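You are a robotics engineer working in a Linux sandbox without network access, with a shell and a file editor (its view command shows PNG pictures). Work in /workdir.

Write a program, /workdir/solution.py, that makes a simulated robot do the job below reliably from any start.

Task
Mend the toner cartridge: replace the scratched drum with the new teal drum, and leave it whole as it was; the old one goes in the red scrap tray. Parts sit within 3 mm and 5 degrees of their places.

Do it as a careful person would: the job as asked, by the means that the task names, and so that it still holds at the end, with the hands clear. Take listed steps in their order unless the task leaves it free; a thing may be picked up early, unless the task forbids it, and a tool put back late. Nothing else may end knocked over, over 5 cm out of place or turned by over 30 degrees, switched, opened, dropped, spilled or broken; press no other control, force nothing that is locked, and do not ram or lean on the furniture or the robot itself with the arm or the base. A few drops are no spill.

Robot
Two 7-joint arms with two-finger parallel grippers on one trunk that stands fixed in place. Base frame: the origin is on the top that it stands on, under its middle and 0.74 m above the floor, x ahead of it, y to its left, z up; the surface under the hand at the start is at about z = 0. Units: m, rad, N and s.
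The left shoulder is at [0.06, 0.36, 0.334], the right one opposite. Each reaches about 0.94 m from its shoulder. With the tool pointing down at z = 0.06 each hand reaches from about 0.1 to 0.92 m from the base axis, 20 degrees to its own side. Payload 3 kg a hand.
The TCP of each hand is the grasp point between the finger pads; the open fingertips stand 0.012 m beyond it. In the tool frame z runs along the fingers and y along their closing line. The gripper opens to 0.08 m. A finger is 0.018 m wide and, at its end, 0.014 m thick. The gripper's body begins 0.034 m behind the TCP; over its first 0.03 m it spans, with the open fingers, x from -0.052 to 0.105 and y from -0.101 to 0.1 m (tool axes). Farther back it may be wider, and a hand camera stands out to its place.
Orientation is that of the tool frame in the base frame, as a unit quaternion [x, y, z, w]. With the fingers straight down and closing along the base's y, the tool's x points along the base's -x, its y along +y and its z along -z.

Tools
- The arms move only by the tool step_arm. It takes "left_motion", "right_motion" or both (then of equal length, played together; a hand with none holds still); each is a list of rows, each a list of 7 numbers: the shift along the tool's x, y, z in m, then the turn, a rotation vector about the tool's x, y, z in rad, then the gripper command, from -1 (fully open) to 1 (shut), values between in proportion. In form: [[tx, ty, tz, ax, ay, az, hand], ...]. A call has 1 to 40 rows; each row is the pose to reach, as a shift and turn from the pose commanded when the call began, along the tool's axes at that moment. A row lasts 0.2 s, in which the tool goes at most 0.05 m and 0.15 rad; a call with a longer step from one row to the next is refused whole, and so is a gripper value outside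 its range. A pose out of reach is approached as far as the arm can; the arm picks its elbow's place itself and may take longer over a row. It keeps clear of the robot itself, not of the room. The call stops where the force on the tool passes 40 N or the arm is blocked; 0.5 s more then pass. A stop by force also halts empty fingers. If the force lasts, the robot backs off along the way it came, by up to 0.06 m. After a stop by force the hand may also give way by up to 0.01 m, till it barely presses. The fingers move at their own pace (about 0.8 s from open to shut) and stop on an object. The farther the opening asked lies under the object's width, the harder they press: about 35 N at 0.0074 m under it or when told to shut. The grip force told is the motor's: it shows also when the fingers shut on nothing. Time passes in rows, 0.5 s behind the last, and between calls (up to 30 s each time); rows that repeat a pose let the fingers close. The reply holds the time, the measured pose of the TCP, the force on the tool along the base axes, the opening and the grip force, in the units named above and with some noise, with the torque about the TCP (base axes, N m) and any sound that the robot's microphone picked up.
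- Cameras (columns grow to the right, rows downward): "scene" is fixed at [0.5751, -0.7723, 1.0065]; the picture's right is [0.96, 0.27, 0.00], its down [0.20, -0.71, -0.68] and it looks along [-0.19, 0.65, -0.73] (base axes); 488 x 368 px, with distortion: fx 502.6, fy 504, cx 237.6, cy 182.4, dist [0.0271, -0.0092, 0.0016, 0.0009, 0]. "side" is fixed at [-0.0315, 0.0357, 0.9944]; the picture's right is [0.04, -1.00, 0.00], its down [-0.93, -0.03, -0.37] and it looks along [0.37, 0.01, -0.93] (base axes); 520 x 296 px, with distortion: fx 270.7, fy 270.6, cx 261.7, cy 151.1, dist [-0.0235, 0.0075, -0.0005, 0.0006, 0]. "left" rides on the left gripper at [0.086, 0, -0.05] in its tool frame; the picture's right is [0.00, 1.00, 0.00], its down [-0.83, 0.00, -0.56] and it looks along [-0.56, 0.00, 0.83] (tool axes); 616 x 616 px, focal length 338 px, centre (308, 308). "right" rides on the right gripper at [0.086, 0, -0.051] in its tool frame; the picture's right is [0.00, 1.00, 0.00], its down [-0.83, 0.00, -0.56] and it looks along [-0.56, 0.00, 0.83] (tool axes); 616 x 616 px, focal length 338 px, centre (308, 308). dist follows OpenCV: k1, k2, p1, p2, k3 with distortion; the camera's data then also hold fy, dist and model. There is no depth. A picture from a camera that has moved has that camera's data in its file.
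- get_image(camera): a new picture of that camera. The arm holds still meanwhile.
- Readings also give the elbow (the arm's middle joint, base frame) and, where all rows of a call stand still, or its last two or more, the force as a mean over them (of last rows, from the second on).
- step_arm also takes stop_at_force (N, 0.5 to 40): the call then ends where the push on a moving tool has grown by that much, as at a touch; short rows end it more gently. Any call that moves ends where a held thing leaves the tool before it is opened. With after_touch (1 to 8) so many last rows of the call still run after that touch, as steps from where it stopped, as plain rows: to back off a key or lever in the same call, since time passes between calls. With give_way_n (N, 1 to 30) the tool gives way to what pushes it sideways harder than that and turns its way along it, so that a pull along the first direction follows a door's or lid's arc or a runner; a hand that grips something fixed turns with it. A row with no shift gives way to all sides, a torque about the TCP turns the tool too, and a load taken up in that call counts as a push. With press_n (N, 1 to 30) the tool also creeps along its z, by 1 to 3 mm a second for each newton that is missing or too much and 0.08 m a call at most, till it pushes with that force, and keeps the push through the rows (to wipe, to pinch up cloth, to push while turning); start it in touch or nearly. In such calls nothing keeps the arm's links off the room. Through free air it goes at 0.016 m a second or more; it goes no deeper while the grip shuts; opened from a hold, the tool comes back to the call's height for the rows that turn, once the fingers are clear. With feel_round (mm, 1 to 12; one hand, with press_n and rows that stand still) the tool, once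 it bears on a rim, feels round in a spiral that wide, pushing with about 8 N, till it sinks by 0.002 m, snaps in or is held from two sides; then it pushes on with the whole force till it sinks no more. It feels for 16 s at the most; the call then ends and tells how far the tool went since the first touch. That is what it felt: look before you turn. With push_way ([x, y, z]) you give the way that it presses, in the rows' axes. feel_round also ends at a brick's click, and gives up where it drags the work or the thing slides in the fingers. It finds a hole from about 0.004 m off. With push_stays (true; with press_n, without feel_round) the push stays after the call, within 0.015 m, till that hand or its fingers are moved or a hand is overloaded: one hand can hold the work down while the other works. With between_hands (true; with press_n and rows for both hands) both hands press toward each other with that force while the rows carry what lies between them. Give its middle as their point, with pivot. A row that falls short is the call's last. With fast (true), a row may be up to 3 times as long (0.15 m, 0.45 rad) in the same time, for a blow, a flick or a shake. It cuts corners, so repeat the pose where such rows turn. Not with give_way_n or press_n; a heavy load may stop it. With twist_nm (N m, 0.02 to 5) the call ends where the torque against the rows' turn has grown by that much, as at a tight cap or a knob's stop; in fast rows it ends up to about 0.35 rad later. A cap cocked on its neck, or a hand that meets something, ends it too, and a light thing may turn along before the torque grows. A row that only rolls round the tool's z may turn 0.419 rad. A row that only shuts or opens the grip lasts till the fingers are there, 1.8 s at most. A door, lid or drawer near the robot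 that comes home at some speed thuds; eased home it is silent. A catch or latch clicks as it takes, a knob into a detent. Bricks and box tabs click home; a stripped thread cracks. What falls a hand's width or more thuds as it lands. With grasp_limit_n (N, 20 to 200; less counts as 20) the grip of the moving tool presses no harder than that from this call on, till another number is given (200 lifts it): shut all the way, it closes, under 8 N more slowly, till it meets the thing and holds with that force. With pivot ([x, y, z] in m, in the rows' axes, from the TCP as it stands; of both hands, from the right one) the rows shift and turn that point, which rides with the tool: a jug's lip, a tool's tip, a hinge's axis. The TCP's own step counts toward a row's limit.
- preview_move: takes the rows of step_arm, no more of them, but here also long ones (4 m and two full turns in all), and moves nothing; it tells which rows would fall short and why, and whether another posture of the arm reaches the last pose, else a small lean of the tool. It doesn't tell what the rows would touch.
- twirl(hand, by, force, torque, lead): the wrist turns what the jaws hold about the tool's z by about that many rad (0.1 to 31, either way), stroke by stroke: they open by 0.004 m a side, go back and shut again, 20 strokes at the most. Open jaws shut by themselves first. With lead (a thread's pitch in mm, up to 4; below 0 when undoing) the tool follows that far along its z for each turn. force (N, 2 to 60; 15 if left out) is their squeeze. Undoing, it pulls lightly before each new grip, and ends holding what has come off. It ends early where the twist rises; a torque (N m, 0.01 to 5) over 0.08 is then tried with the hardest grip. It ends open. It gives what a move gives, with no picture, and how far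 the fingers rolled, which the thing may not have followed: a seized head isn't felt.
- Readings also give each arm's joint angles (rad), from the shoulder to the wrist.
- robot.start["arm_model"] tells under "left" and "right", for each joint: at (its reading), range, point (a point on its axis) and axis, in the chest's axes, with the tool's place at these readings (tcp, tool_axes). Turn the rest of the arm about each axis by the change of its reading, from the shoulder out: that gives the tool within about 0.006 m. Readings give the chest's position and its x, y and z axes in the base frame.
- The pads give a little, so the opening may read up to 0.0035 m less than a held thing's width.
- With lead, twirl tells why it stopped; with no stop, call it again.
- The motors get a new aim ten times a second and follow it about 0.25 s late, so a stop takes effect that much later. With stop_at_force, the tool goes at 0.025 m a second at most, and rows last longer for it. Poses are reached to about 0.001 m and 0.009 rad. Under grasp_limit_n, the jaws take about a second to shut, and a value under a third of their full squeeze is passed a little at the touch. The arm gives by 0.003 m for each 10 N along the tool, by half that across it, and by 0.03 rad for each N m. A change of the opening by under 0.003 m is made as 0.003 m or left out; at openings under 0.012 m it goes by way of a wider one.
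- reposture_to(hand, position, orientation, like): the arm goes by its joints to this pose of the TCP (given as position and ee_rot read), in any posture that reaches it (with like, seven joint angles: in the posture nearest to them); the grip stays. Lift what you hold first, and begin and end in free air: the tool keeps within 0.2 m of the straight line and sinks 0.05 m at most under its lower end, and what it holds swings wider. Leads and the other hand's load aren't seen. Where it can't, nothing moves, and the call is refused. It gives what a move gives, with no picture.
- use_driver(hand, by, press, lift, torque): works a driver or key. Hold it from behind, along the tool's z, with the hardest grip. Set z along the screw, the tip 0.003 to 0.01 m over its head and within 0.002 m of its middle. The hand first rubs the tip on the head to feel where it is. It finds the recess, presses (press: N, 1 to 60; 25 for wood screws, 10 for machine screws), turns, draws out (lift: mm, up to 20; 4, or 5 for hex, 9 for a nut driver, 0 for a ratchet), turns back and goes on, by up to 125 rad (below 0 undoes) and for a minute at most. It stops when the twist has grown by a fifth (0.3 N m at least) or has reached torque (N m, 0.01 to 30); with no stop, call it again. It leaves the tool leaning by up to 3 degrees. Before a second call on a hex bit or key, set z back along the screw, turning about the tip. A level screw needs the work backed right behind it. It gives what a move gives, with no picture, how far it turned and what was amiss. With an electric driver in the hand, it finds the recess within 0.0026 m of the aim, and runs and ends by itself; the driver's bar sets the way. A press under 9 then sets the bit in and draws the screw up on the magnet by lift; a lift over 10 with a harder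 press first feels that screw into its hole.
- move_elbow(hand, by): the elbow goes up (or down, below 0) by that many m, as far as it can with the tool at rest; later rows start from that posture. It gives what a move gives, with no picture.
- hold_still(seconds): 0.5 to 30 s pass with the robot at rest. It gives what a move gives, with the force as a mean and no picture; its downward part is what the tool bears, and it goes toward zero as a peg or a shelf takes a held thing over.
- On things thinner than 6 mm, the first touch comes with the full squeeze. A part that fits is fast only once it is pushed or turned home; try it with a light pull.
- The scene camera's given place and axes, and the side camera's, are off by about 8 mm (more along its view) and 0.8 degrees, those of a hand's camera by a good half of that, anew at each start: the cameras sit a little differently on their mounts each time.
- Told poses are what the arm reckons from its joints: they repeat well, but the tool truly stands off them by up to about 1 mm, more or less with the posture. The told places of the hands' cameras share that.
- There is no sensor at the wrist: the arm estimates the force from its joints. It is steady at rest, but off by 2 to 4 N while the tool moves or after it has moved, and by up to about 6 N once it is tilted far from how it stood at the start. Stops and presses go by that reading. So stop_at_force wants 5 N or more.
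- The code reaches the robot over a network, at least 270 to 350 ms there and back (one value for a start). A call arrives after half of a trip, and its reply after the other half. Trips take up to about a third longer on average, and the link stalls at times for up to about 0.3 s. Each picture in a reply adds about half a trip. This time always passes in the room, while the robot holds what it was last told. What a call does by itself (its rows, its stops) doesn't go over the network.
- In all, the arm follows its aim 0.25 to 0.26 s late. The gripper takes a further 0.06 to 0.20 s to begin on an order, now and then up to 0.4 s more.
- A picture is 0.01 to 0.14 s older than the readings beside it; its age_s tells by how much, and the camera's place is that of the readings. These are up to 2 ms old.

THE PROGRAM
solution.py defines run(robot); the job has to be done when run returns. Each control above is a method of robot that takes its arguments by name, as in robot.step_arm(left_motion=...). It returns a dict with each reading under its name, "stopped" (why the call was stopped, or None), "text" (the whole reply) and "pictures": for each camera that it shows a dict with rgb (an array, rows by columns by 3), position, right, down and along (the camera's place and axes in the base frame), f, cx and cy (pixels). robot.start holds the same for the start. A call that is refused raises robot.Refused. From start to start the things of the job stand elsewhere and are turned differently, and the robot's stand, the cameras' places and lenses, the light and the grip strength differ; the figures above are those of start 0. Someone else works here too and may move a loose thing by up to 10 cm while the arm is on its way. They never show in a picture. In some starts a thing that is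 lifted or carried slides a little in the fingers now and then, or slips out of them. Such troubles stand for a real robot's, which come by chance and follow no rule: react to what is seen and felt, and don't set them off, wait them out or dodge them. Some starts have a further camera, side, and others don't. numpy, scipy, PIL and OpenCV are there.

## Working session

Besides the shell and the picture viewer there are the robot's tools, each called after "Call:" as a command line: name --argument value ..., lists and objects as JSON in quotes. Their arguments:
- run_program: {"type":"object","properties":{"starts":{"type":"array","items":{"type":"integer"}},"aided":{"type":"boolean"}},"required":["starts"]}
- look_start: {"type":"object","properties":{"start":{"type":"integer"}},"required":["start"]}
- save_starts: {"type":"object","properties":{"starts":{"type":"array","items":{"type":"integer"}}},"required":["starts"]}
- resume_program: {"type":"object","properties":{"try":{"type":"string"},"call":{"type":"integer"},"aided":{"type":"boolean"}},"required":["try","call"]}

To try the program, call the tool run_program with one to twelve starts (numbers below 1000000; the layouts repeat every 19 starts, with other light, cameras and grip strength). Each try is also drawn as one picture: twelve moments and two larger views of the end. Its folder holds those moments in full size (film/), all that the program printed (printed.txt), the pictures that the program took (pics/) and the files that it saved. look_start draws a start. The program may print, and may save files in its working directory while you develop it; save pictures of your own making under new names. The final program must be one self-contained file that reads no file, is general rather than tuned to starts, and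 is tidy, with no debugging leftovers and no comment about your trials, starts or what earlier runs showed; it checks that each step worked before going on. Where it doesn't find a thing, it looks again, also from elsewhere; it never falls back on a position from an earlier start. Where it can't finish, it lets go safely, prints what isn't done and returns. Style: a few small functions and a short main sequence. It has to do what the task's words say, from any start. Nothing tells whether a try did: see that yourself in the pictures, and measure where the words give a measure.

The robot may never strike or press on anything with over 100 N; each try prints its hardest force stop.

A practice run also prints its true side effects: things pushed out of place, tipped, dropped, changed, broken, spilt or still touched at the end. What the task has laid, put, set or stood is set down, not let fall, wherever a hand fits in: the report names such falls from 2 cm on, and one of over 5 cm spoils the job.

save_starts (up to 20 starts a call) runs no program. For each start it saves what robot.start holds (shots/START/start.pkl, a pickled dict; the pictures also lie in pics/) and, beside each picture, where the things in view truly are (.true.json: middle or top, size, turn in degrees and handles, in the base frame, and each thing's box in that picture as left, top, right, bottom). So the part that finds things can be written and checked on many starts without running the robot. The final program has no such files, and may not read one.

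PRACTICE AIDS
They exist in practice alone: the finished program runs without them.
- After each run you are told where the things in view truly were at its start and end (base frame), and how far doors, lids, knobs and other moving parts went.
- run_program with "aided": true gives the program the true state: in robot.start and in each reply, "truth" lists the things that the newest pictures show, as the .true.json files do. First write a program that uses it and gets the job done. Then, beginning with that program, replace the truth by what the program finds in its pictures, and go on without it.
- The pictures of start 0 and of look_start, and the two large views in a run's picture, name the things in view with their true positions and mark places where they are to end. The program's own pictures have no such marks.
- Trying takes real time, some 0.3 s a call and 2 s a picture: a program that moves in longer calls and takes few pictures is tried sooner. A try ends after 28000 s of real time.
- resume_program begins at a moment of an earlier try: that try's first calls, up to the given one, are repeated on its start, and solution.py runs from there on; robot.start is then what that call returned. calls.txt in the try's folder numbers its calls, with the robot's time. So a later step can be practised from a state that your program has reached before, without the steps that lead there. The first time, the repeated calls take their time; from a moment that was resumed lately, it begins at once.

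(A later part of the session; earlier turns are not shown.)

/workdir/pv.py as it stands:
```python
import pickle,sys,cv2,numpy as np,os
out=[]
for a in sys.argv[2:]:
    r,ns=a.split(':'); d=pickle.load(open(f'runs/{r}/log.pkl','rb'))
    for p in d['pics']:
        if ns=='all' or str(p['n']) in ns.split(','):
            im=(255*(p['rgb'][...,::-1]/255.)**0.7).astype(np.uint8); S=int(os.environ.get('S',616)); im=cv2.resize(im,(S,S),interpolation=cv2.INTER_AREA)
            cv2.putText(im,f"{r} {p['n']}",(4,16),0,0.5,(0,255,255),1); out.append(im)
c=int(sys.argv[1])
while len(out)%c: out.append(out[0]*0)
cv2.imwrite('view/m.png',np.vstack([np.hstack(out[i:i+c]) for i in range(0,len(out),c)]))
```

```bash
cd /workdir && f(){ python3 lg.py runs/$1 $2 $3| sed 's/travel>move/tm/; s/locate>look_at>//'; echo; }; f 028_start0 23; f 028_start1 18 24;  f 028_start1 42; f 028_start13 84
```

```text
23 44s take_guar>grasp>lower R [207.5  40.8  72.1] e[0.4 0.5 0.1] o34.5 F[-1  0  3] 
24 46s take_guar>grasp>jaws R [207.5  40.7  72.1] e[ 0.  -0.1  0. ] o13.3 F[-1  0  3]  C[199. 173.  46.] -90/0 C[199. -93.  46.] -90/0 G[208.  40.  57.] -90/0 B[227.  40.  25.] -90/0
25 51s take_guar>pull_off>move L [265.9 152.7  81.1] e[ 1.5  0.5 -1.1] o0.0 F[ 0 -4  4] 
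26 55s take_guar>pull_off>lower L [264.2 152.1  67.2] e[-0.5 -0.2 11.3] o0.0 F[ 0 -4  4] STOP in row 12  C[198. -93.  46.] -90/0
27 57s take_guar>pull_off L [264.3 152.2  66.8] e[ 0.1  0.1 -0.4] o0.0 F[-5 -2 28] 
28 59s take_guar>pull_off>move R [207.4  40.1  86.4] e[-0.1 -0.5  0.4] o14.3 F[-1  1 -3] heard: pop  C[199. -93.  46.] -90/0 G[207.  40.  61.] -90/1
29 61s take_guar>pull_off>move L [264.4 152.3  67.2] e[-235.7 -247.7 -382.8] o0.0 F[ 0 -3  5] STOP in row 1 ( G[207.  40.  58.] -90/0

18 make_room>reaches ow 4, 5, 6, 7 (row 4: the arm would meet the other arm; short by 0.006 m and 0.0 rad; no clear posture reaches the last 
19 make_room>reaches ow 4, 5, 6 (row 4: the arm would meet the other arm; short by 0.025 m and 0.035 rad; no clear posture reaches the last p
20 make_room>reaches ow 4, 5, 6 (row 4: the arm would meet the other arm; short by 0.01 m and 0.017 rad; another posture of the arm reaches t
21 make_room>reaches OK
22 make_room>reaches ow 7 (row 7: joint 4 at its end (1 is at the shoulder); short by 0.008 m and 0.0 rad; another posture of the arm reaches
23 make_room>reaches OK
24 make_room>reaches ow 8 (row 8: the arm would meet the robot's body; short by 0.011 m and 0.0 rad; another posture of the arm reaches the l

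42 74s take_guar>pull_off>lower L [164.4 143.8  67. ] e[ 0.3 -0.  11.1] o0.0 F[ 2 -2  2] STOP in row 12 
43 76s take_guar>pull_off L [164.5 143.9  66.6] e[ 0.1  0.1 -0.4] o0.0 F[-2  0 27] 
44 79s take_guar>pull_off>move R [106.7  31.5  87.4] e[ 0.3  0.2 -0.5] o13.3 F[ 1 -1 -1] heard: pop  G[107.  32.  70.] -90/0
45 84s take_guar>pull_off>move L [497.8 396.4 446. ] e[-2.5 -3.6 -4. ] o0.0 F[0 0 0]  G[107.  33.  70.] -90/0
46 91s take_guar>set_down>hover>tm R [290.7 409.9  60.4] e[ 0.4 -0.2  0.4] o13.3 F[ 1  0 -2]  G[290. 410.  43.] 0/0
47 93s take_guar>set_down>hover>move R [289.1 409.   48.5] e[-1.3 -1.   0.5] o0.0 F[ 1  0 -1] STOP in row 4 ( G[289. 410.  15.] 0/0

84 197s fit_new_d>tm R [160.5   4.4 145.3] e[0.5 0.5 0.3] o80.0 F[-1  1  0] 
85 fit_new_d>picture
86 fit_new_d>grasp_dru>reaches ow 4, 5 (row 4: the arm would meet the robot's body; short by 0.035 m and 0.0 rad; no clear posture reaches the last pos
87 fit_new_d>grasp_dru>reaches ow 4, 5 (row 4: the arm would meet the robot's body; short by 0.017 m and 0.0 rad; no clear posture reaches the last pos
88 fit_new_d>grasp_dru>reaches ow 4, 5 (row 4: the arm would meet the robot's body; short by 0.004 m and 0.0 rad; no clear posture reaches the last pos
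89 fit_new_d>grasp_dru>reaches OK
90 201s fit_new_d>grasp_dru>grasp>hover>tm R [120.6  48.6  51.4] e[-0.8 -0.1 -0.6] o31.0 F[-1  0  0] 
91 203s fit_new_d>grasp_dru>grasp>hover>move R [121.6  49.3  40.3] e[0.2 0.6 0.3] o31.0 F[-1  0  0] 
92 206s fit_new_d>grasp_dru>grasp>lower R [121.4  48.7  17.6] e[ 0.   0.  -0.4] o31.0 F[-1  0  0] 
93 208s fit_new_d>grasp_dru>grasp>jaws R [121.4  48.7  17.7] e[0.  0.  0.1] o22.8 F[-1  0  0] 
94 210s fit_new_d>grasp_dru>move R [121.   48.3  43. ] e[-0.4 -0.4  0.3] o22.8 F[-1  0 -1]  N[117.   3.  38.] -96/1
95 212s fit_new_d>set_down>hover>tm R [202.   85.8  70.4] e[ 1.2 -0.  -0.1] o22.8 F[0 1 0]  N[202.  40.  66.] -91/1
96 213s fit_new_d>set_down>hover>move R [200.2  86.   58.5] e[-0.6  0.2  0. ] o22.8 F[ 0  0 -1]  N[201.  40.  54.] -90/1
97 217s fit_new_d>set_down>lower R [200.8  86.3  39.3] e[-0.   0.5  3.2] o22.8 F[0 0 0] STOP in row 16  N[200.  41.  34.] -91/1
98 219s fit_new_d>release>jaws R [200.8  86.3  39.4] e[0.  0.  0.1] o30.8 F[0 0 0]  N[203.  41.  34.] -91/15 C[262. -22.  59.] -91/0 C[263. -49.  59.] -92/0 B[231.  40.  25.] -91/0
99 221s fit_new_d>release>move R [201.2  85.9  79.3] e[ 0.4 -0.4 -0.1] o30.8 F[-1  0 -1] 
100 223s fit_cap>find_cart>tm R [261.   40.6 174.5] e[-0.6  0.4 -0.3] o80.0 F[0 1 0] 
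101 fit_cap>find_cart>picture
102 226s fit_cap>grasp>hover>tm R [263.6 -50.5 103.4] e[0.4 0.5 0.4] o31.5 F[-1  0  0] 
103 228s fit_cap>grasp>hover>move R [263.6 -51.2  90.6] e[ 0.4 -0.2 -0.4] o31.5 F[-1  1  0] 
104 231s fit_cap>grasp>lower R [262.9 -51.1  69.3] e[-0.3 -0.1  0.3] o31.5 F[0 1 1] 
105 232s fit_cap>grasp>jaws R [262.9 -51.2  69.3] e[ 0.  -0.1  0. ] o25.3 F[0 1 1] 
106 234s fit_cap>snap_in>set_down>hover>tm R [198.9 -95.2  86.5] e[-0.9 -0.1  0.5] o25.3 F[0 0 0]  C[199. -93.  76.] -92/0
107 236s fit_cap>snap_in>set_down>hover>move R [199.7 -95.   73.7] e[-0.1  0.1 -0.3] o25.3 F[0 1 1]  C[200. -93.  63.] -91/0
108 240s fit_cap>snap_in>set_down>lower R [200.3 -95.4  56.8] e[ 0.5 -0.3 11.6] o25.3 F[-2 -1  2] heard: snap STOP in row 16  C[200. -93.  46.] -91/0
109 242s fit_cap>release>jaws R [200.3 -95.3  56.7] e[ 0.   0.1 -0.1] o32.1 F[0 0 0] 
110 243s fit_cap>release>move R [200.1 -95.2  96.5] e[-0.2  0.1 -0.2] o32.1 F[-1  1 -1] 
111 246s fit_cap>find_cart>tm R [262.9  40.8 174.6] e[-0.4  0.8 -0.2] o79.4 F[-1  1  1] 
112 fit_cap>find_cart>picture
113 249s fit_cap>grasp>hover>tm R [262.4 -18.  103.7] e[0.4 0.  0.7] o32.5 F[-1  0  0] 
114 251s fit_cap>grasp>hover>move R [262.  -17.7  90.5] e[-0.   0.3 -0.5] o32.5 F[-1  0  1] 
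115 253s fit_cap>grasp>lower R [261.5 -18.6  69.2] e[-0.5 -0.6  0.2] o32.5 F[-1  0 -1] 
116 255s fit_cap>grasp>jaws R [261.5 -18.7  69.2] e[ 0.  -0.1  0. ] o25.3 F[-1  0 -1] 
117 258s fit_cap>snap_in>set_down>hover>tm R [203.9 176.6  85.1] e[ 0.   0.9 -0.9] o25.3 F[ 0 -1  0]  C[205. 173.  75.] -91/1
118 259s fit_cap>snap_in>set_down>hover>move R [204.5 175.3  74.3] e[ 0.6 -0.4  0.3] o25.3 F[0 0 0]  C[205. 172.  64.] -91/0
119 264s fit_cap>snap_in>set_down>lower R [204.3 176.2  56.5] e[ 0.4  0.5 11.3] o25.3 F[-1  1  0] heard: snap STOP in row 20  C[205. 173.  46.] -90/0
120 266s fit_cap>release>jaws R [204.3 176.2  56.5] e[0. 0. 0.] o32.1 F[ 0  1 -1] 
121 268s fit_cap>release>move R [204.  176.2  96.7] e[-0.3  0.   0.2] o32.1 F[-1  0  0] 
122 270s fit_guard>find_cart>tm R [263.3  38.7 174.7] e[ 0.2 -0.8 -0.1] o80.0 F[ 0 -1  0] 
123 fit_guard>find_cart>picture
124 276s fit_guard>tm R [259.2 260.8 136.4] e[-0.8  0.8 -0.1] o80.0 F[-1  1 -1] 
125 fit_guard>picture
126 278s fit_guard>tm R [260.4 260.4 136.4] e[ 0.4  0.4 -0.1] o80.0 F[-1  1 -1] 
127 fit_guard>picture
128 280s fit_guard>tm R [259.8 259.9 181.5] e[-0.2 -0.1 -0. ] o80.0 F[ 0  1 -1] 
129 fit_guard>picture
130 283s fit_guard>tm R [259.7 259.2 221.7] e[-0.3 -0.8  0.2] o80.0 F[-1  1 -1] 
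131 fit_guard>picture
```

```bash
cd /workdir && ls && wc -l main.py dev.py lg.py pv.py && cat main.py
```

```text
arms_data.pkl
cal.py
col.py
coll.py
core.py
dev.py
dims.py
ex1.py
ex10.py
ex11.py
ex12.py
ex13.py
ex14.py
ex15.py
ex16.py
ex17.py
ex18.py
ex19.py
ex2.py
ex3.py
ex4.py
ex5.py
ex6.py
ex7.py
ex8.py
ex9.py
fitg.py
geo.py
kin.py
lg.py
lib0.py
lib1.py
main.py
main_v1.py
mont.py
mounts.pkl
o1.txt
o2.txt
opt.py
opt2.py
opt3.py
opt4.py
orth.py
ov.py
pics
pv.py
runs
shots
showp.py
solution.py
start0
summ.py
t1.py
t2.py
t3.py
t4.py
t5.py
t6.py
t7.py
view
  511 main.py
   26 dev.py
   28 lg.py
   11 pv.py
  576 total
"""Replace the drum of a toner cartridge.

The right hand looks and handles every part; the left hand holds the cartridge down while a
part is pulled off. A spot is (x, y, z, heading) of a thing, a pose is (x, y, z, yaw, lean, roll)
of a hand, in metres and degrees. The cartridge's spot is on the table under the middle of its
drum, with the hopper along its x and the drum along its y.
"""
import itertools
from collections import namedtuple

import cv2
import numpy as np
from scipy.ndimage import gaussian_filter1d, map_coordinates
from scipy.optimize import least_squares
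from scipy.spatial.transform import Rotation as Rot


class Trouble(Exception):
    """A step did not work."""


# ---------------------------------------------------------------- geometry

def attitude(yaw, lean, roll):
    """Fingers down, turned about the vertical, leaned about the closing line and rolled."""
    return Rot.from_euler("ZYX", [yaw, 180 + lean, roll], degrees=True)


def placed(points, spot):
    """Points that are given from a spot, in the base frame."""
    return Rot.from_euler("z", spot[3], degrees=True).apply(points) + spot[:3]


def seen_from(spot, point):
    return Rot.from_euler("z", -spot[3], degrees=True).apply(point[:3] - spot[:3])


def beside(spot, offset):
    return np.array([*placed(offset, spot), spot[3]])


def pose_at(spot, offset, yaw=90, lean=0, roll=0):
    return np.array([*placed(offset, spot), spot[3] + yaw, lean, roll])


def at_height(place, z):
    return np.array([*place[:2], z, *place[3:]])


def raised(place, by):
    return at_height(place, place[2] + by)


def apart(a, b):
    return np.linalg.norm(a[:2] - b[:2])


def box(width, length, height):
    return np.array(list(itertools.product((-width / 2, width / 2), (-length / 2, length / 2), (-height, 0))))


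def tube(radius, length):
    turns = np.radians(np.arange(0, 360, 15))
    return np.array([[radius * np.cos(a), y, radius * np.sin(a)] for a in turns for y in (-length / 2, length / 2)])


# ---------------------------------------------------------------- the things

# shape: its corners, from its spot; colour: ranges of hue, saturation and value; cue: weights of red,
# green and blue by which it stands out; grip: its width between the pads, the opening for coming and
# going, and the height of the TCP over its spot.
Thing = namedtuple("Thing", "name shape colour cue grip")
GUARD = Thing("guard", box(0.0577, 0.2444, 0.0105), ((10, 32), (150, 255), (50, 255)), (1, 0, -1), (0.0133, 0.035, 0.0185))
NEW_DRUM = Thing("new drum", tube(0.0113, 0.2256), ((140, 195), (105, 255), (35, 255)), (-1, 1, 0), (0.0225, 0.031, 0.0065))
OLD_DRUM = NEW_DRUM._replace(name="old drum", colour=((70, 160), (30, 105), (35, 200)))
CAP = Thing("cap", box(0.026, 0.011, 0.018), ((-60, 300), (0, 110), (130, 255)), (1, 1, 1), (0.0251, 0.032, 0.001))
LABEL = Thing("cartridge", box(0.0246, 0.0845, 0), ((-60, 300), (0, 90), (140, 255)), (1, 1, 1), None)
TRAY = Thing("scrap tray", box(0.084, 0.31, 0.03), ((-20, 17), (75, 200), (30, 200)), (1, -1, 0), None)

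# Places on the cartridge. The caps are at its ends +1 and -1, and wait on the hopper.
LABEL_PLACE = np.array([0.0612, 0, 0.0498])
GUARD_PLACE, DRUM_PLACE = (0.009, 0, 0.0535), (0, 0, 0.034)
CAP_PLACE = {1: (0, 0.133, 0.055), -1: (0, -0.133, 0.055)}
CAP_REST = {1: (0.0612, -0.062, 0.068), -1: (0.0612, -0.089, 0.068)}
CAP_GRIP_OUT = 0.003
LAID_GUARD, TRAY_RIM, TRAY_DRUM = 0.0115, 0.03, (-0.005, 0, -0.013)

# Where along the hopper the left hand presses, with its yaw, lean and roll, clear of the right arm.
BRACE_GUARD = (0.110, 36, 45, -17)
BRACE_CAP = {1: (-0.03, -25, 50, 20), -1: (0.035, -10, 42, 8)}
PARK = np.array([0.5, 0.4, 0.45, 0, 0, 0])
OVERVIEW = np.array([0.28, 0.08, 0.30, 90, 25, 0])
SURVEY = np.array([(0.36, 0.05, 0.28, 0, 15, 0), OVERVIEW, (0.26, 0.05, 0.28, 180, 10, 0),
                   (0.28, 0.0, 0.17, 90, -5, 0), (0.2, 0.08, 0.14, 90, 15, 0), (0.3, 0.25, 0.25, 90, 10, 0)])
OWN_FEET = ((0.06, 0.36, 0.085), (0.06, -0.36, 0.085), (0, 0, 0.06))
OPEN_X = 0.28


# ---------------------------------------------------------------- seeing

MAP_CORNER, MAP_CELL = np.array([-0.1, -0.35]), 0.001
MAP = MAP_CORNER + MAP_CELL * np.mgrid[:700, :950].T


class View:
    """A picture of the hand camera, with the camera's place corrected for how it sits on its mount."""

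    def __init__(self, picture, mount):
        axes = np.array([picture["right"], picture["down"], picture["along"]]).T
        self.origin = picture["position"] + axes @ mount[:3]
        self.axes = axes @ Rot.from_rotvec(mount[3:]).as_matrix()
        self.rgb, self.f = picture["rgb"], picture["f"]
        self.centre = np.array([picture["cx"], picture["cy"]]) - 0.5

    def pixels(self, points):
        seen = (points - self.origin) @ self.axes
        return seen[..., :2] / np.maximum(seen[..., 2:], 1e-3) * self.f + self.centre

    def rays(self, pixels):
        rays = np.c_[(pixels - self.centre) / self.f, np.ones(len(pixels))] @ self.axes.T
        return rays / np.linalg.norm(rays, axis=1, keepdims=True)

    def plan(self, level):
        """The picture as a map of the plane at that height."""
        pixels = self.pixels(np.dstack([MAP, np.full(MAP.shape[:2], level)]))
        return cv2.remap(self.rgb, pixels.astype(np.float32), None, cv2.INTER_LINEAR)


def calibrate(pictures):
    """The shift and turn of the camera on its mount at which the rays to common features meet."""
    sift = cv2.SIFT_create(3000, contrastThreshold=0.012)
    features = [sift.detectAndCompute(cv2.cvtColor(p["rgb"], cv2.COLOR_RGB2GRAY), None) for p in pictures]
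    pairs = []
    for (i, (keys_a, marks_a)), (j, (keys_b, marks_b)) in itertools.combinations(enumerate(features), 2):
        matches = [m for m, n in cv2.BFMatcher().knnMatch(marks_a, marks_b, k=2) if m.distance < 0.75 * n.distance]
        both = np.array([keys_a[m.queryIdx].pt + keys_b[m.trainIdx].pt for m in matches]).reshape(-1, 4)
        pairs.append((i, j, both[np.linalg.norm(both[:, :2] - both[:, 2:], axis=1) > 4]))

    def misses(mount):
        views, out = [View(p, mount) for p in pictures], [mount[:3] / 0.01, mount[3:] / 0.02]
        for i, j, both in pairs:
            a, b, base = views[i].rays(both[:, :2]), views[j].rays(both[:, 2:]), views[j].origin - views[i].origin
            across_a, across_b = np.cross(base, a), np.cross(base, b)
            out.append(views[i].f * (across_a * b).sum(1) / np.sqrt((across_a ** 2 + across_b ** 2).sum(1)))
        return np.concatenate(out)

    mount = np.zeros(6)
    for scale in (6, 2, 0.5):
        mount = least_squares(misses, mount, loss="cauchy", f_scale=scale, x_scale=0.01).x
    return mount


def patches(view, thing, level):
    """Rough spots of the patches that have a thing's colour and size, the best first."""
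    hsv = cv2.cvtColor(view.plan(level), cv2.COLOR_RGB2HSV_FULL).astype(float)
    hsv[..., 0] = (hsv[..., 0] * 360 / 256 + 60) % 360 - 60
    mask = cv2.inRange(hsv, *np.array(thing.colour, float).T.copy())
    mask = cv2.morphologyEx(cv2.morphologyEx(mask, cv2.MORPH_CLOSE, np.ones((3, 3))), cv2.MORPH_OPEN, np.ones((3, 3)))
    size, found = np.ptp(thing.shape, axis=0)[:2], []
    for contour in cv2.findContours(mask, cv2.RETR_EXTERNAL, cv2.CHAIN_APPROX_SIMPLE)[0]:
        middle, sides, angle = cv2.minAreaRect(contour)
        if (sides[0] > sides[1]) != (size[0] > size[1]):
            sides, angle = sides[::-1], angle + 90
        misfit = np.max(abs(np.array(sides) * MAP_CELL - size) / (0.008 + 0.12 * size))
        if misfit < 1:
            found.append((misfit, [*(MAP_CORNER + MAP_CELL * np.array(middle)), level, (angle + 90) % 180 - 90]))
    return [np.array(spot) for _, spot in sorted(found)]


def rim(pixels):
    """Points along the hull of these pixels, as weights of the pixels, and the outward normals there."""
    hull = cv2.convexHull(pixels.astype(np.float32), returnPoints=False).ravel()
    weights, normals, unit = [], [], np.eye(len(pixels))
    for a, b in zip(hull, np.roll(hull, -1)):
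        side = pixels[b] - pixels[a]
        length = np.linalg.norm(side)
        count = int(min(40, length / 2 + 0.5))
        for share in (np.arange(count) + 0.5) / max(count, 1):
            weights.append((1 - share) * unit[a] + share * unit[b])
            normals.append([side[1] / length, -side[0] / length])
    return np.array(weights), np.array(normals)


def outline(view, thing, spot, any_height=False):
    """Fit a thing's outline to the edges in the picture: its spot, and how well its ends and sides fit."""
    cue = view.rgb @ np.array(thing.cue, float)
    play = np.array([0.008, 0.008, 0.01 if any_height else 1e-6, 5])
    for reach in (14, 8, 4, 2):
        weights, normals = rim(view.pixels(placed(thing.shape, spot)))
        points, steps = weights @ thing.shape, np.arange(-reach - 2, reach + 2.1, 0.25)
        lines = view.pixels(placed(points, spot))[:, None] + steps[:, None] * normals[:, None]
        profiles = map_coordinates(cue, [lines[..., 1], lines[..., 0]], order=1, cval=np.nan)
        falls = np.nan_to_num(-gaussian_filter1d(profiles, 3, order=1, axis=1))[:, 8:-8]
        edges = lines[np.arange(len(lines)), falls.argmax(1) + 8]
        clear = falls.max(1) > max(0.5, 0.3 * np.percentile(falls.max(1), 75))
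        fit = least_squares(lambda s: ((view.pixels(placed(points, s)) - edges) * normals).sum(1) * clear,
                            spot, bounds=(spot - play, spot + play), loss="cauchy", f_scale=reach / 5, x_scale=play)
        spot = fit.x
    fits, part = clear & (abs(fit.fun) < 1.2), np.trunc(points[:, 1] / thing.shape[:, 1].max() * 1.001)
    return spot, min(fits[part == k].sum() / max(1, (part == k).sum()) for k in (-1, 0, 1))


def find(view, thing, near, within=0.12):
    """The exact spot of the thing that this view shows nearest to a rough one, or None."""
    for spot in sorted(patches(view, thing, near[2]), key=lambda s: apart(s, near)):
        if apart(spot, near) < within:
            spot[3] += 180 * round((near[3] - spot[3]) / 180)
            spot, fit = outline(view, thing, spot, thing is NEW_DRUM)
            if fit > 0.45 or thing is TRAY:
                return spot
    return None


def bare_table(views):
    """A mask of the map where the table is bare: grey, without edges, and of the same grain in two views."""
    def blur(image, sigma):
        return cv2.GaussianBlur(image, (0, 0), sigma)

    grains = []
    for view in views:
        plan = blur(view.plan(0).astype(np.float32), 1.5) + 1
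        light = np.log(plan.mean(2))
        plain = (np.hypot(*np.gradient(light)) < 0.035) & (plan.min(2) > np.maximum(30, 0.65 * plan.max(2)))
        plain = cv2.morphologyEx(plain.astype(np.uint8), cv2.MORPH_OPEN, np.ones((15, 15)))
        grain = np.clip(light - blur(light, 3), -0.02, 0.02) * plain
        grains.append((grain / np.sqrt(blur(grain ** 2, 10) + 1e-6), plain > 0))
    return np.any([(blur(a * b, 10) > 0.45) & plain_a & plain_b
                   for (a, plain_a), (b, plain_b) in itertools.combinations(grains, 2)], axis=0)


def free_spots(views, taken, near):
    """Spots with room for the guard on the bare table, outside the taken (spot, width, length), the best first."""
    free = bare_table(views).astype(np.uint8)
    for spot, width, length in taken:
        corners = (placed(box(width, length, 0), spot)[:, :2] - MAP_CORNER) / MAP_CELL
        cv2.fillConvexPoly(free, cv2.convexHull(corners.astype(np.int32)), 0)
    for x, y, radius in OWN_FEET:
        free[np.linalg.norm(MAP - [x, y], axis=2) < radius] = 0
    room = cv2.distanceTransform(free, cv2.DIST_L2, 3) * MAP_CELL
    spots = np.array(list(itertools.product(np.arange(0.04, 0.34, 0.005), np.arange(-0.2, 0.42, 0.01), [LAID_GUARD], (0, 90))))
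    spine = np.outer(np.linspace(-0.11, 0.11, 23), [0, 1, 0])
    cells = np.array([(placed(spine, spot)[:, :2] - MAP_CORNER) / MAP_CELL for spot in spots]).astype(int)
    gaps = room[cells[..., 1], cells[..., 0]].min(1) - 0.031
    merit = np.minimum(gaps, 0.015) - 0.03 * np.linalg.norm(spots[:, :2] - near[:2], axis=1)
    best = []
    for spot in spots[[i for i in np.argsort(-merit) if gaps[i] > 0.003]]:
        if all(apart(spot, other) > 0.025 for other in best):
            best.append(spot)
    return best


# ---------------------------------------------------------------- moving

class Hand:
    def __init__(self, robot, side):
        self.robot, self.side, self.pose = robot, side, np.zeros(6)
        self.width, self.load = 0.08, None
        self.read(robot.start)

    def read(self, reply):
        self.opening = reply[self.side + "_opening"]
        self.rot = Rot.from_quat(reply[self.side + "_ee_rot"])
        yaw, lean, roll = (self.rot * attitude(0, 0, 0)).as_euler("ZYX", degrees=True)
        yaw += 360 * round((self.pose[3] - yaw) / 360)
        self.pose = np.array([*reply[self.side + "_position"], yaw, lean, -roll])

    def rows(self, way, step, turn=7):
        rows, last, back = [], self.pose, self.rot.inv()
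        for pose in way:
            count = int(max(np.linalg.norm((pose - last)[:3]) / step, np.linalg.norm((pose - last)[3:]) / turn)) + 1
            for p in np.linspace(last, pose, count + 1)[1:]:
                rows.append([*back.apply((p - self.pose)[:3]), *(back * attitude(*p[3:])).as_rotvec(), 1 - self.width / 0.04])
            last = pose
        return np.array(rows).tolist()

    def play(self, rows, **options):
        reply = self.robot.step_arm(**{self.side + "_motion": rows}, **options)
        self.read(reply)
        if self.load and self.opening < self.load.grip[0] - 0.006:
            name, self.load = self.load.name, None
            raise Trouble(f"the {name} slipped out of the fingers")
        if reply["stopped"] and "stop_at_force" not in options:
            raise Trouble(f"the {self.side} hand {reply['stopped']}")
        return reply["text"]

    def reaches(self, pose):
        rows = self.rows([at_height(pose, 0.12), pose], 0.04, 15)
        return "every row is in reach" in self.robot.preview_move(**{self.side + "_motion": rows})["text"]

    def move(self, *way, step=0.04):
        rows = self.rows(way, step)
        if len(rows) <= 40:
            return self.play(rows)
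        parts = way if len(way) > 1 else ((self.pose + way[0]) / 2, way[0])
        return "".join(self.move(pose, step=step) for pose in parts)

    def travel(self, pose, height, via=()):
        """Up to that height, across, and down to the pose."""
        height = max(height, pose[2])
        self.move(at_height(self.pose, max(height, self.pose[2])), *(at_height(p, height) for p in (*via, pose)), pose)

    def hover(self, pose, height, via=()):
        """Come to a pose from above, in two goes: the second takes out what the first left over."""
        self.travel(raised(pose, 0.012), height, via)
        self.move(pose, step=0.004)
        if np.linalg.norm((self.pose - pose)[:3]) > 0.003:
            raise Trouble(f"the {self.side} hand cannot reach its place")

    def lower(self, pose, force=6, step=0.0015):
        """Go straight down to the pose, slowly, unless something pushes back first."""
        return self.play(self.rows([at_height(pose, self.pose[2] - step), pose], step)[:40], stop_at_force=force)

    def jaws(self, width):
        self.width, self.load = width, None
        return self.play(self.rows([self.pose], 1) * 4)


def grip_pose(thing, spot, along=0.0):
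    return pose_at(spot, (0, along, thing.grip[2]))


# ---------------------------------------------------------------- the job

class Job:
    def __init__(self, robot):
        self.robot, self.left, self.right = robot, Hand(robot, "left"), Hand(robot, "right")

    def picture(self):
        return self.robot.get_image(camera="right")["pictures"]["right"]

    def survey(self):
        for hand in (self.left, self.right):
            hand.move(at_height(hand.pose, 0.4))
        self.left.width = 0
        self.left.move(PARK)
        pictures = []
        for pose in SURVEY:
            self.right.travel(pose, self.right.pose[2])
            pictures.append(self.picture())
        self.mount = calibrate(pictures)
        self.views = [View(p, self.mount) for p in pictures]
        self.body = beside(self.glimpse(GUARD, GUARD_PLACE[2]), np.negative(GUARD_PLACE))
        self.tray, self.spare = self.glimpse(TRAY, TRAY_RIM), self.glimpse(NEW_DRUM, 0.02)
        self.find_cartridge()
        self.home = self.body

    def glimpse(self, thing, level):
        for view in self.views:
            for spot in patches(view, thing, level):
                return spot
        raise Trouble(f"the {thing.name} is not to be seen")

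    def look_at(self, spot, height=0.125):
        self.right.width = 0.08
        pose = pose_at(spot, (0, 0, height), lean=10)
        pose[0] = np.clip(pose[0], 0.16, 0.36)
        self.right.travel(pose, 0.13, self.turns(pose))
        self.view = View(self.picture(), self.mount)
        return self.view

    def turns(self, pose):
        """Way points for a wide turn of the right hand, made where nothing tall stands."""
        now = self.right.pose
        if abs(pose[3] - now[3]) < 30:
            return []
        return [np.array([OPEN_X, self.body[1], 0, yaw, 0, 0]) for yaw in (now[3], pose[3])]

    def locate(self, thing, near):
        """The exact spot of a thing, seen from right above it."""
        for height in (0.125, 0.125, 0.17, 0.21):
            spot = find(self.look_at(near, height + 0.07 * (thing is TRAY)), thing, near)
            if spot is not None:
                if apart(spot, near) < 0.02:
                    return spot
                near = spot
        raise Trouble(f"the {thing.name} is not to be found")

    def find_cartridge(self):
        self.body = beside(self.locate(LABEL, beside(self.body, LABEL_PLACE)), -LABEL_PLACE)

    def grasp(self, thing, spot, along=0.0):
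        hand, pose = self.right, grip_pose(thing, spot, along)
        hand.width = thing.grip[1]
        hand.hover(raised(pose, 0.022), 0.11, self.turns(pose))
        hand.lower(pose, 12, 0.003)
        hand.jaws(0)
        if abs(hand.opening - thing.grip[0]) > 0.003:
            raise Trouble(f"the fingers missed the {thing.name}")
        hand.load, self.along = thing, seen_from(spot, hand.pose)[1]

    def release(self):
        self.right.jaws(self.right.load.grip[1])
        self.right.move(raised(self.right.pose, 0.04), step=0.015)

    def set_down(self, spot, height, force=6):
        hand = self.right
        pose = grip_pose(hand.load, spot, self.along)
        hand.hover(raised(pose, 0.018), height, self.turns(pose))
        return hand.lower(raised(pose, -0.0004 * force - 0.002), force)

    def snap_in(self, spot, height):
        for x, y in ((0, 0), (0, 1.5), (0, -1.5), (0, 3), (0, -3), (2, 0), (-2, 0)):
            if "snap" in self.set_down(beside(spot, (x / 1000, y / 1000, 0)), height, 22):
                return
        raise Trouble(f"the {self.right.load.name} does not snap in")

    def pull_off(self, brace):
        left, right = self.left, self.right
        tip = pose_at(self.body, (0.058, brace[0], LABEL_PLACE[2]), *brace[1:])
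        along = np.array([*attitude(*tip[3:]).apply([0, 0, 1]), 0, 0, 0])
        over = raised(tip - 0.012 * along, 0.024)
        back = over - 0.13 * along
        left.move(at_height(back, 0.32), back, over)
        if np.linalg.norm((left.pose - over)[:3]) > 0.006:
            raise Trouble("the left hand cannot reach the cartridge")
        heard = left.lower(raised(over, -0.026))
        heard += left.play(left.rows([left.pose], 1) * 8, press_n=28, push_stays=True, push_way=left.rot.inv().apply([0, 0, -1]).tolist())
        heard += right.move(raised(right.pose, 0.014), step=0.002)
        left.move(raised(over, 0.005), back, at_height(back, 0.32), PARK)
        if "pop" not in heard:
            raise Trouble(f"the {right.load.name} did not come off")

    def slide(self, to):
        self.right.move(at_height(grip_pose(GUARD, beside(to, GUARD_PLACE), self.along), self.right.pose[2]), step=0.004)
        self.body = to

    def make_room(self):
        for shift in (0, -0.015, -0.03, -0.04, -0.05, -0.06):
            body = beside(self.body, (-0.003, shift + 0.004, 0))
            if all(self.right.reaches(grip_pose(CAP, beside(body, CAP_PLACE[end]), end * CAP_GRIP_OUT)) for end in (1, -1)):
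                break
        if shift:
            self.grasp(GUARD, beside(self.body, GUARD_PLACE))
            self.slide(beside(self.body, (0, shift, 0)))
            self.release()
            self.find_cartridge()

    def take_guard_off(self):
        taken = [(beside(self.body, (0.028, 0, 0)), 0.11, 0.29), (self.tray, 0.09, 0.315), (self.spare, 0.06, 0.27)]
        spots = (s for s in free_spots(self.views, taken, self.body) if self.right.reaches(grip_pose(GUARD, s - [0.008, 0, 0, 0])))
        self.laid = next(spots, None)
        if self.laid is None:
            raise Trouble("there is no free place for the guard")
        self.grasp(GUARD, beside(self.body, GUARD_PLACE))
        self.pull_off(BRACE_GUARD)
        self.set_down(self.laid, 0.10)
        self.release()

    def take_cap_off(self, end):
        self.find_cartridge()
        self.grasp(CAP, beside(self.body, CAP_PLACE[end]), end * CAP_GRIP_OUT)
        self.pull_off(BRACE_CAP[end])
        self.set_down(beside(self.body, CAP_REST[end]), 0.09)
        self.release()

    def grasp_drum(self, drum, spot):
        for along in (0, 0.015, 0.03, 0.045, 0.06, -0.06):
            if self.right.reaches(grip_pose(drum, spot - [0.003, 0.003, 0, 0], along)):
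                self.grasp(drum, spot, along)
                return self.right.move(raised(self.right.pose, 0.025), step=0.005)
        raise Trouble(f"the {drum.name} is out of reach")

    def scrap_old_drum(self):
        self.tray = self.locate(TRAY, self.tray)
        self.find_cartridge()
        self.grasp_drum(OLD_DRUM, beside(self.body, DRUM_PLACE))
        self.set_down(beside(self.tray, TRAY_DRUM), 0.105)
        self.release()

    def fit_new_drum(self):
        self.find_cartridge()
        self.spare = self.locate(NEW_DRUM, self.spare)
        self.grasp_drum(NEW_DRUM, self.spare)
        self.set_down(beside(self.body, DRUM_PLACE), 0.105)
        self.release()

    def fit_cap(self, end):
        self.find_cartridge()
        spot = find(self.view, CAP, beside(self.body, CAP_REST[end]), 0.012)
        if spot is None:
            raise Trouble("cap not found")
        self.grasp(CAP, spot, end * CAP_GRIP_OUT)
        self.snap_in(beside(self.body, CAP_PLACE[end]), 0.09)
        self.release()

    def fit_guard(self):
        self.find_cartridge()
        self.laid = self.locate(GUARD, self.laid)
        self.grasp(GUARD, self.laid)
        self.snap_in(beside(self.body, GUARD_PLACE), 0.10)
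        if apart(self.home, self.body) > 0.01:
            self.slide(self.home)
        self.release()


def run(robot):
    job = Job(robot)
    try:
        job.survey()
        job.make_room()
        job.take_guard_off()
        job.take_cap_off(1)
        job.take_cap_off(-1)
        job.scrap_old_drum()
        job.fit_new_drum()
        job.fit_cap(-1)
        job.fit_cap(1)
        job.fit_guard()
        job.right.travel(OVERVIEW, 0.2)
    except Trouble as trouble:
        print("Not done:", trouble)
```

```bash
cd /workdir && cat dev.py lg.py pv.py t7.py; ls runs
```

```text
# ---- development wrapper
import pickle as _pk, inspect as _in, traceback as _tb
_run = run
class _Spy:
    def __init__(s, r):
        s._r, s.start, s.log, s.n, s.pics = r, r.start, [], 0, []
    def __getattr__(s, name):
        def call(**k):
            rep = getattr(s._r, name)(**k); s.n += 1
            st = '>'.join([f.function for f in _in.stack(0)[1:] if f.function not in ('run', '_run', '<module>', 'play', '<genexpr>', '_run_code', '_run_module_as_main')][::-1])
            e = {a: b for a, b in rep.items() if a != 'pictures'}; e.update(n=s.n, call=name, stack=st, opts={a: b for a, b in k.items() if 'motion' not in a}, side='left' if 'left_motion' in k else 'right')
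            e['row'] = k.get(e['side'] + '_motion', [None])[-1]; s.log.append(e)
            if name == 'get_image':
                p = dict(rep['pictures'][k['camera']]); p['truth'] = rep.get('truth'); p['n'] = s.n; p['stack'] = st; s.pics.append(p)
            return rep
        return call
def run(robot):
    s = _Spy(robot); jobs = []
    init = Job.__init__
    def spy_init(self, r): jobs.append(self); init(self, r)
    Job.__init__ = spy_init
    try: _run(s)
    except Exception: print(_tb.format_exc()[-900:])
    _pk.dump(dict(log=s.log, pics=s.pics, mount=getattr(jobs[0], 'mount', None) if jobs else None), open('log.pkl', 'wb'))
import pickle,sys,numpy as np,re
from scipy.spatial.transform import Rotation as Rot
np.set_printoptions(precision=1,suppress=True,linewidth=250)
SH={'drum guard':'G','bearing cap':'C','scratched drum':'O','new teal drum':'N','refilled toner cartridge':'B','red scrap tray':'T','drum cradle':'K'}
def show(run,lo=0,hi=999):
    d=pickle.load(open(run+'/log.pkl','rb')); prev={}
    lastp={}; pe=None
    for e in d['log']:
        if pe is not None and 'left_position' in pe: lastp={s:(pe[s+'_position'],pe[s+'_ee_rot']) for s in('left','right')}
        pe=e
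        ch=[]
        cnt={}
        for t in e.get('truth',[]) or []:
            if t['name'] in SH:
                k=SH[t['name']]; cnt[k]=cnt.get(k,0)+1; v=(*t['centre'],t['yaw'])
                if v not in prev.get(k,[]): ch.append(f"{k}{np.array(v[:3])*1000} {t['yaw']:.0f}/{t.get('tilt',0):.0f}")
        for k in cnt: prev[k]=[(*t['centre'],t['yaw']) for t in e['truth'] if SH.get(t['name'])==k]
        if not lo<=e['n']<=hi: continue
        st='>'.join(x[:9] for x in e['stack'].split('>') if x not in('run_path','_run_module_code'))
        if e['call']=='preview_move': print(e['n'],st,'OK' if 'every row' in e['text'] else e['text'][30:150]); continue
        s=e['side']
        if s+'_position' not in e: print(e['n'],st,*ch); continue
        err=''
        if e.get('row') and s in lastp:
            p0,q0=lastp[s]; tg=np.array(p0)+Rot.from_quat(q0).apply(e['row'][:3]); err='e'+str((np.array(e[s+'_position'])-tg)*1000)
        snd=[l for l in e['text'].split('\n') if 'heard' in l]
        print(e['n'],f"{e['time']:.0f}s",st,s[0].upper(),np.array(e[s+'_position'])*1000,err,f"o{e[s+'_opening']*1000:.1f} F{np.round(e[s+'_force']).astype(int)}",*snd,('STOP '+str(e['stopped'])[8:18]) if e['stopped'] else '',*ch)
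if __name__=='__main__': show(sys.argv[1],*map(int,sys.argv[2:]))
import pickle,sys,cv2,numpy as np,os
out=[]
for a in sys.argv[2:]:
    r,ns=a.split(':'); d=pickle.load(open(f'runs/{r}/log.pkl','rb'))
    for p in d['pics']:
        if ns=='all' or str(p['n']) in ns.split(','):
            im=(255*(p['rgb'][...,::-1]/255.)**0.7).astype(np.uint8); S=int(os.environ.get('S',616)); im=cv2.resize(im,(S,S),interpolation=cv2.INTER_AREA)
            cv2.putText(im,f"{r} {p['n']}",(4,16),0,0.5,(0,255,255),1); out.append(im)
c=int(sys.argv[1])
while len(out)%c: out.append(out[0]*0)
cv2.imwrite('view/m.png',np.vstack([np.hstack(out[i:i+c]) for i in range(0,len(out),c)]))
exec(open('main.py').read())
import pickle,sys
np.set_printoptions(precision=1,suppress=True,linewidth=200)
for r in ('026_start0','027_start10','027_start13'):
  d=pickle.load(open(f'runs/{r}/log.pkl','rb'))
  for p in d['pics'][-4:]:
    v=View(p,d['mount']); T=[t for t in p['truth'] if t['name']=='new teal drum']
    if T:
        t=np.array([*T[0]['centre'],T[0]['yaw']+90])
        for b in patches(v,NEW_DRUM,0.02): s,f=outline(v,NEW_DRUM,b,True); print(r,p['n'],t*[1000,1000,1000,1],(s-t)*[1000,1000,1000,1],round(f,2))
003_start0
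004_start0
005_start0
006_start0
007_start0
008_start0
009_start0
010_start0
011_start0
012_start0
013_start0
014_start0
015_start0
016_start0
017_start0
018_start0
019_start0
020_start0
021_start0
021_start1
021_start10
021_start12
021_start13
021_start2
021_start5
021_start6
022_start1
023_start1
023_start10
024_start1
024_start10
025_start0
026_start0
027_start0
027_start1
027_start10
027_start13
028_start0
028_start1
028_start10
028_start13
```

```bash
cd /workdir && python3 lg.py runs/028_start13 112 140; python3 lg.py runs/028_start10 | tail -12; python3 -c "
import pickle
for r in ('028_start13','028_start10'):
    d=pickle.load(open(f'runs/{r}/log.pkl','rb')); print([p['n'] for p in d['pics']])
"
```

```text
112 fit_cap>find_cart>locate>look_at>picture
113 249s fit_cap>grasp>hover>travel>move R [262.4 -18.  103.7] e[0.4 0.  0.7] o32.5 F[-1  0  0] 
114 251s fit_cap>grasp>hover>move R [262.  -17.7  90.5] e[-0.   0.3 -0.5] o32.5 F[-1  0  1] 
115 253s fit_cap>grasp>lower R [261.5 -18.6  69.2] e[-0.5 -0.6  0.2] o32.5 F[-1  0 -1] 
116 255s fit_cap>grasp>jaws R [261.5 -18.7  69.2] e[ 0.  -0.1  0. ] o25.3 F[-1  0 -1] 
117 258s fit_cap>snap_in>set_down>hover>travel>move R [203.9 176.6  85.1] e[ 0.   0.9 -0.9] o25.3 F[ 0 -1  0]  C[205. 173.  75.] -91/1
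118 259s fit_cap>snap_in>set_down>hover>move R [204.5 175.3  74.3] e[ 0.6 -0.4  0.3] o25.3 F[0 0 0]  C[205. 172.  64.] -91/0
119 264s fit_cap>snap_in>set_down>lower R [204.3 176.2  56.5] e[ 0.4  0.5 11.3] o25.3 F[-1  1  0] heard: snap STOP in row 20  C[205. 173.  46.] -90/0
120 266s fit_cap>release>jaws R [204.3 176.2  56.5] e[0. 0. 0.] o32.1 F[ 0  1 -1] 
121 268s fit_cap>release>move R [204.  176.2  96.7] e[-0.3  0.   0.2] o32.1 F[-1  0  0] 
122 270s fit_guard>find_cart>locate>look_at>travel>move R [263.3  38.7 174.7] e[ 0.2 -0.8 -0.1] o80.0 F[ 0 -1  0] 
123 fit_guard>find_cart>locate>look_at>picture
124 276s fit_guard>locate>look_at>travel>move R [259.2 260.8 136.4] e[-0.8  0.8 -0.1] o80.0 F[-1  1 -1] 
125 fit_guard>locate>look_at>picture
126 278s fit_guard>locate>look_at>travel>move R [260.4 260.4 136.4] e[ 0.4  0.4 -0.1] o80.0 F[-1  1 -1] 
127 fit_guard>locate>look_at>picture
128 280s fit_guard>locate>look_at>travel>move R [259.8 259.9 181.5] e[-0.2 -0.1 -0. ] o80.0 F[ 0  1 -1] 
129 fit_guard>locate>look_at>picture
130 283s fit_guard>locate>look_at>travel>move R [259.7 259.2 221.7] e[-0.3 -0.8  0.2] o80.0 F[-1  1 -1] 
131 fit_guard>locate>look_at>picture
103 206s fit_new_d>grasp_dru>grasp>hover>travel>move R [334.9 100.6  66.5] e[-0.3  0.   0.4] o31.1 F[ 1  0 -1] 
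104 208s fit_new_d>grasp_dru>grasp>hover>move R [334.7 100.9  54.1] e[-0.5  0.3 -0. ] o31.1 F[ 0 -1  0] 
105 211s fit_new_d>grasp_dru>grasp>lower R [335.4 100.4  32.3] e[ 0.2 -0.2  0.2] o31.1 F[ 0 -2  0] 
106 213s fit_new_d>grasp_dru>grasp>jaws R [335.5 100.4  32.4] e[0.1 0.  0.1] o22.7 F[ 0 -2  0] 
107 215s fit_new_d>grasp_dru>move R [335.1 100.4  57.2] e[-0.4  0.  -0.2] o22.7 F[-2 -1 -1]  N[335. 100.  51.] -96/0
108 217s fit_new_d>set_down>hover>travel>move R [198.3 100.1  70.3] e[-0.5 -0.4 -0.2] o22.7 F[ 1  0 -1]  N[198. 100.  64.] -90/0
109 218s fit_new_d>set_down>hover>move R [199.8 100.2  58. ] e[ 1.  -0.3 -0.5] o22.7 F[ 0 -1  0]  N[200. 100.  52.] -91/1
110 223s fit_new_d>set_down>lower R [198.7 101.9  39.7] e[-0.1  1.4  3.6] o22.7 F[-1 -1  0] STOP in row 16  N[199. 101.  34.] -90/0
111 224s fit_new_d>release>jaws R [198.3 101.1  39.7] e[-0.4 -0.8  0. ] o30.8 F[ 0 -2  1]  N[198. 101.  34.] -90/2
112 226s fit_new_d>release>move R [198.8 100.6  78.9] e[ 0.5 -0.5 -0.8] o30.8 F[-1  0 -2] 
113 228s fit_cap>find_cart>locate>look_at>travel>move R [260.3 100.  175.3] e[ 0.3 -0.3  0.5] o79.8 F[0 0 0] 
114 fit_cap>find_cart>locate>look_at>picture
[5, 7, 9, 11, 13, 15, 17, 36, 52, 68, 70, 83, 85, 101, 112, 123, 125, 127, 129, 131]
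[5, 7, 9, 11, 13, 15, 17, 31, 48, 64, 80, 82, 95, 97, 99, 101, 114]
```

View /workdir/start0/pics/000_scene.png

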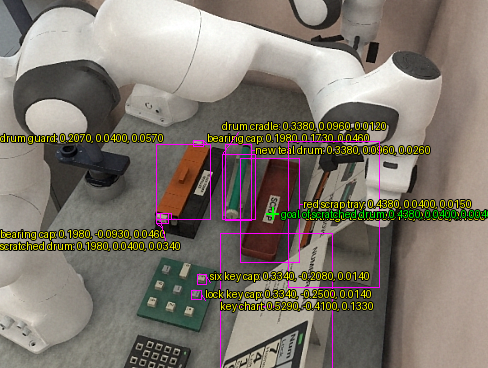

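```bash
cd /workdir && python3 pv.py 3 028_start13:123,125,131 028_start10:95,101,114
```

```text
(no output)
```

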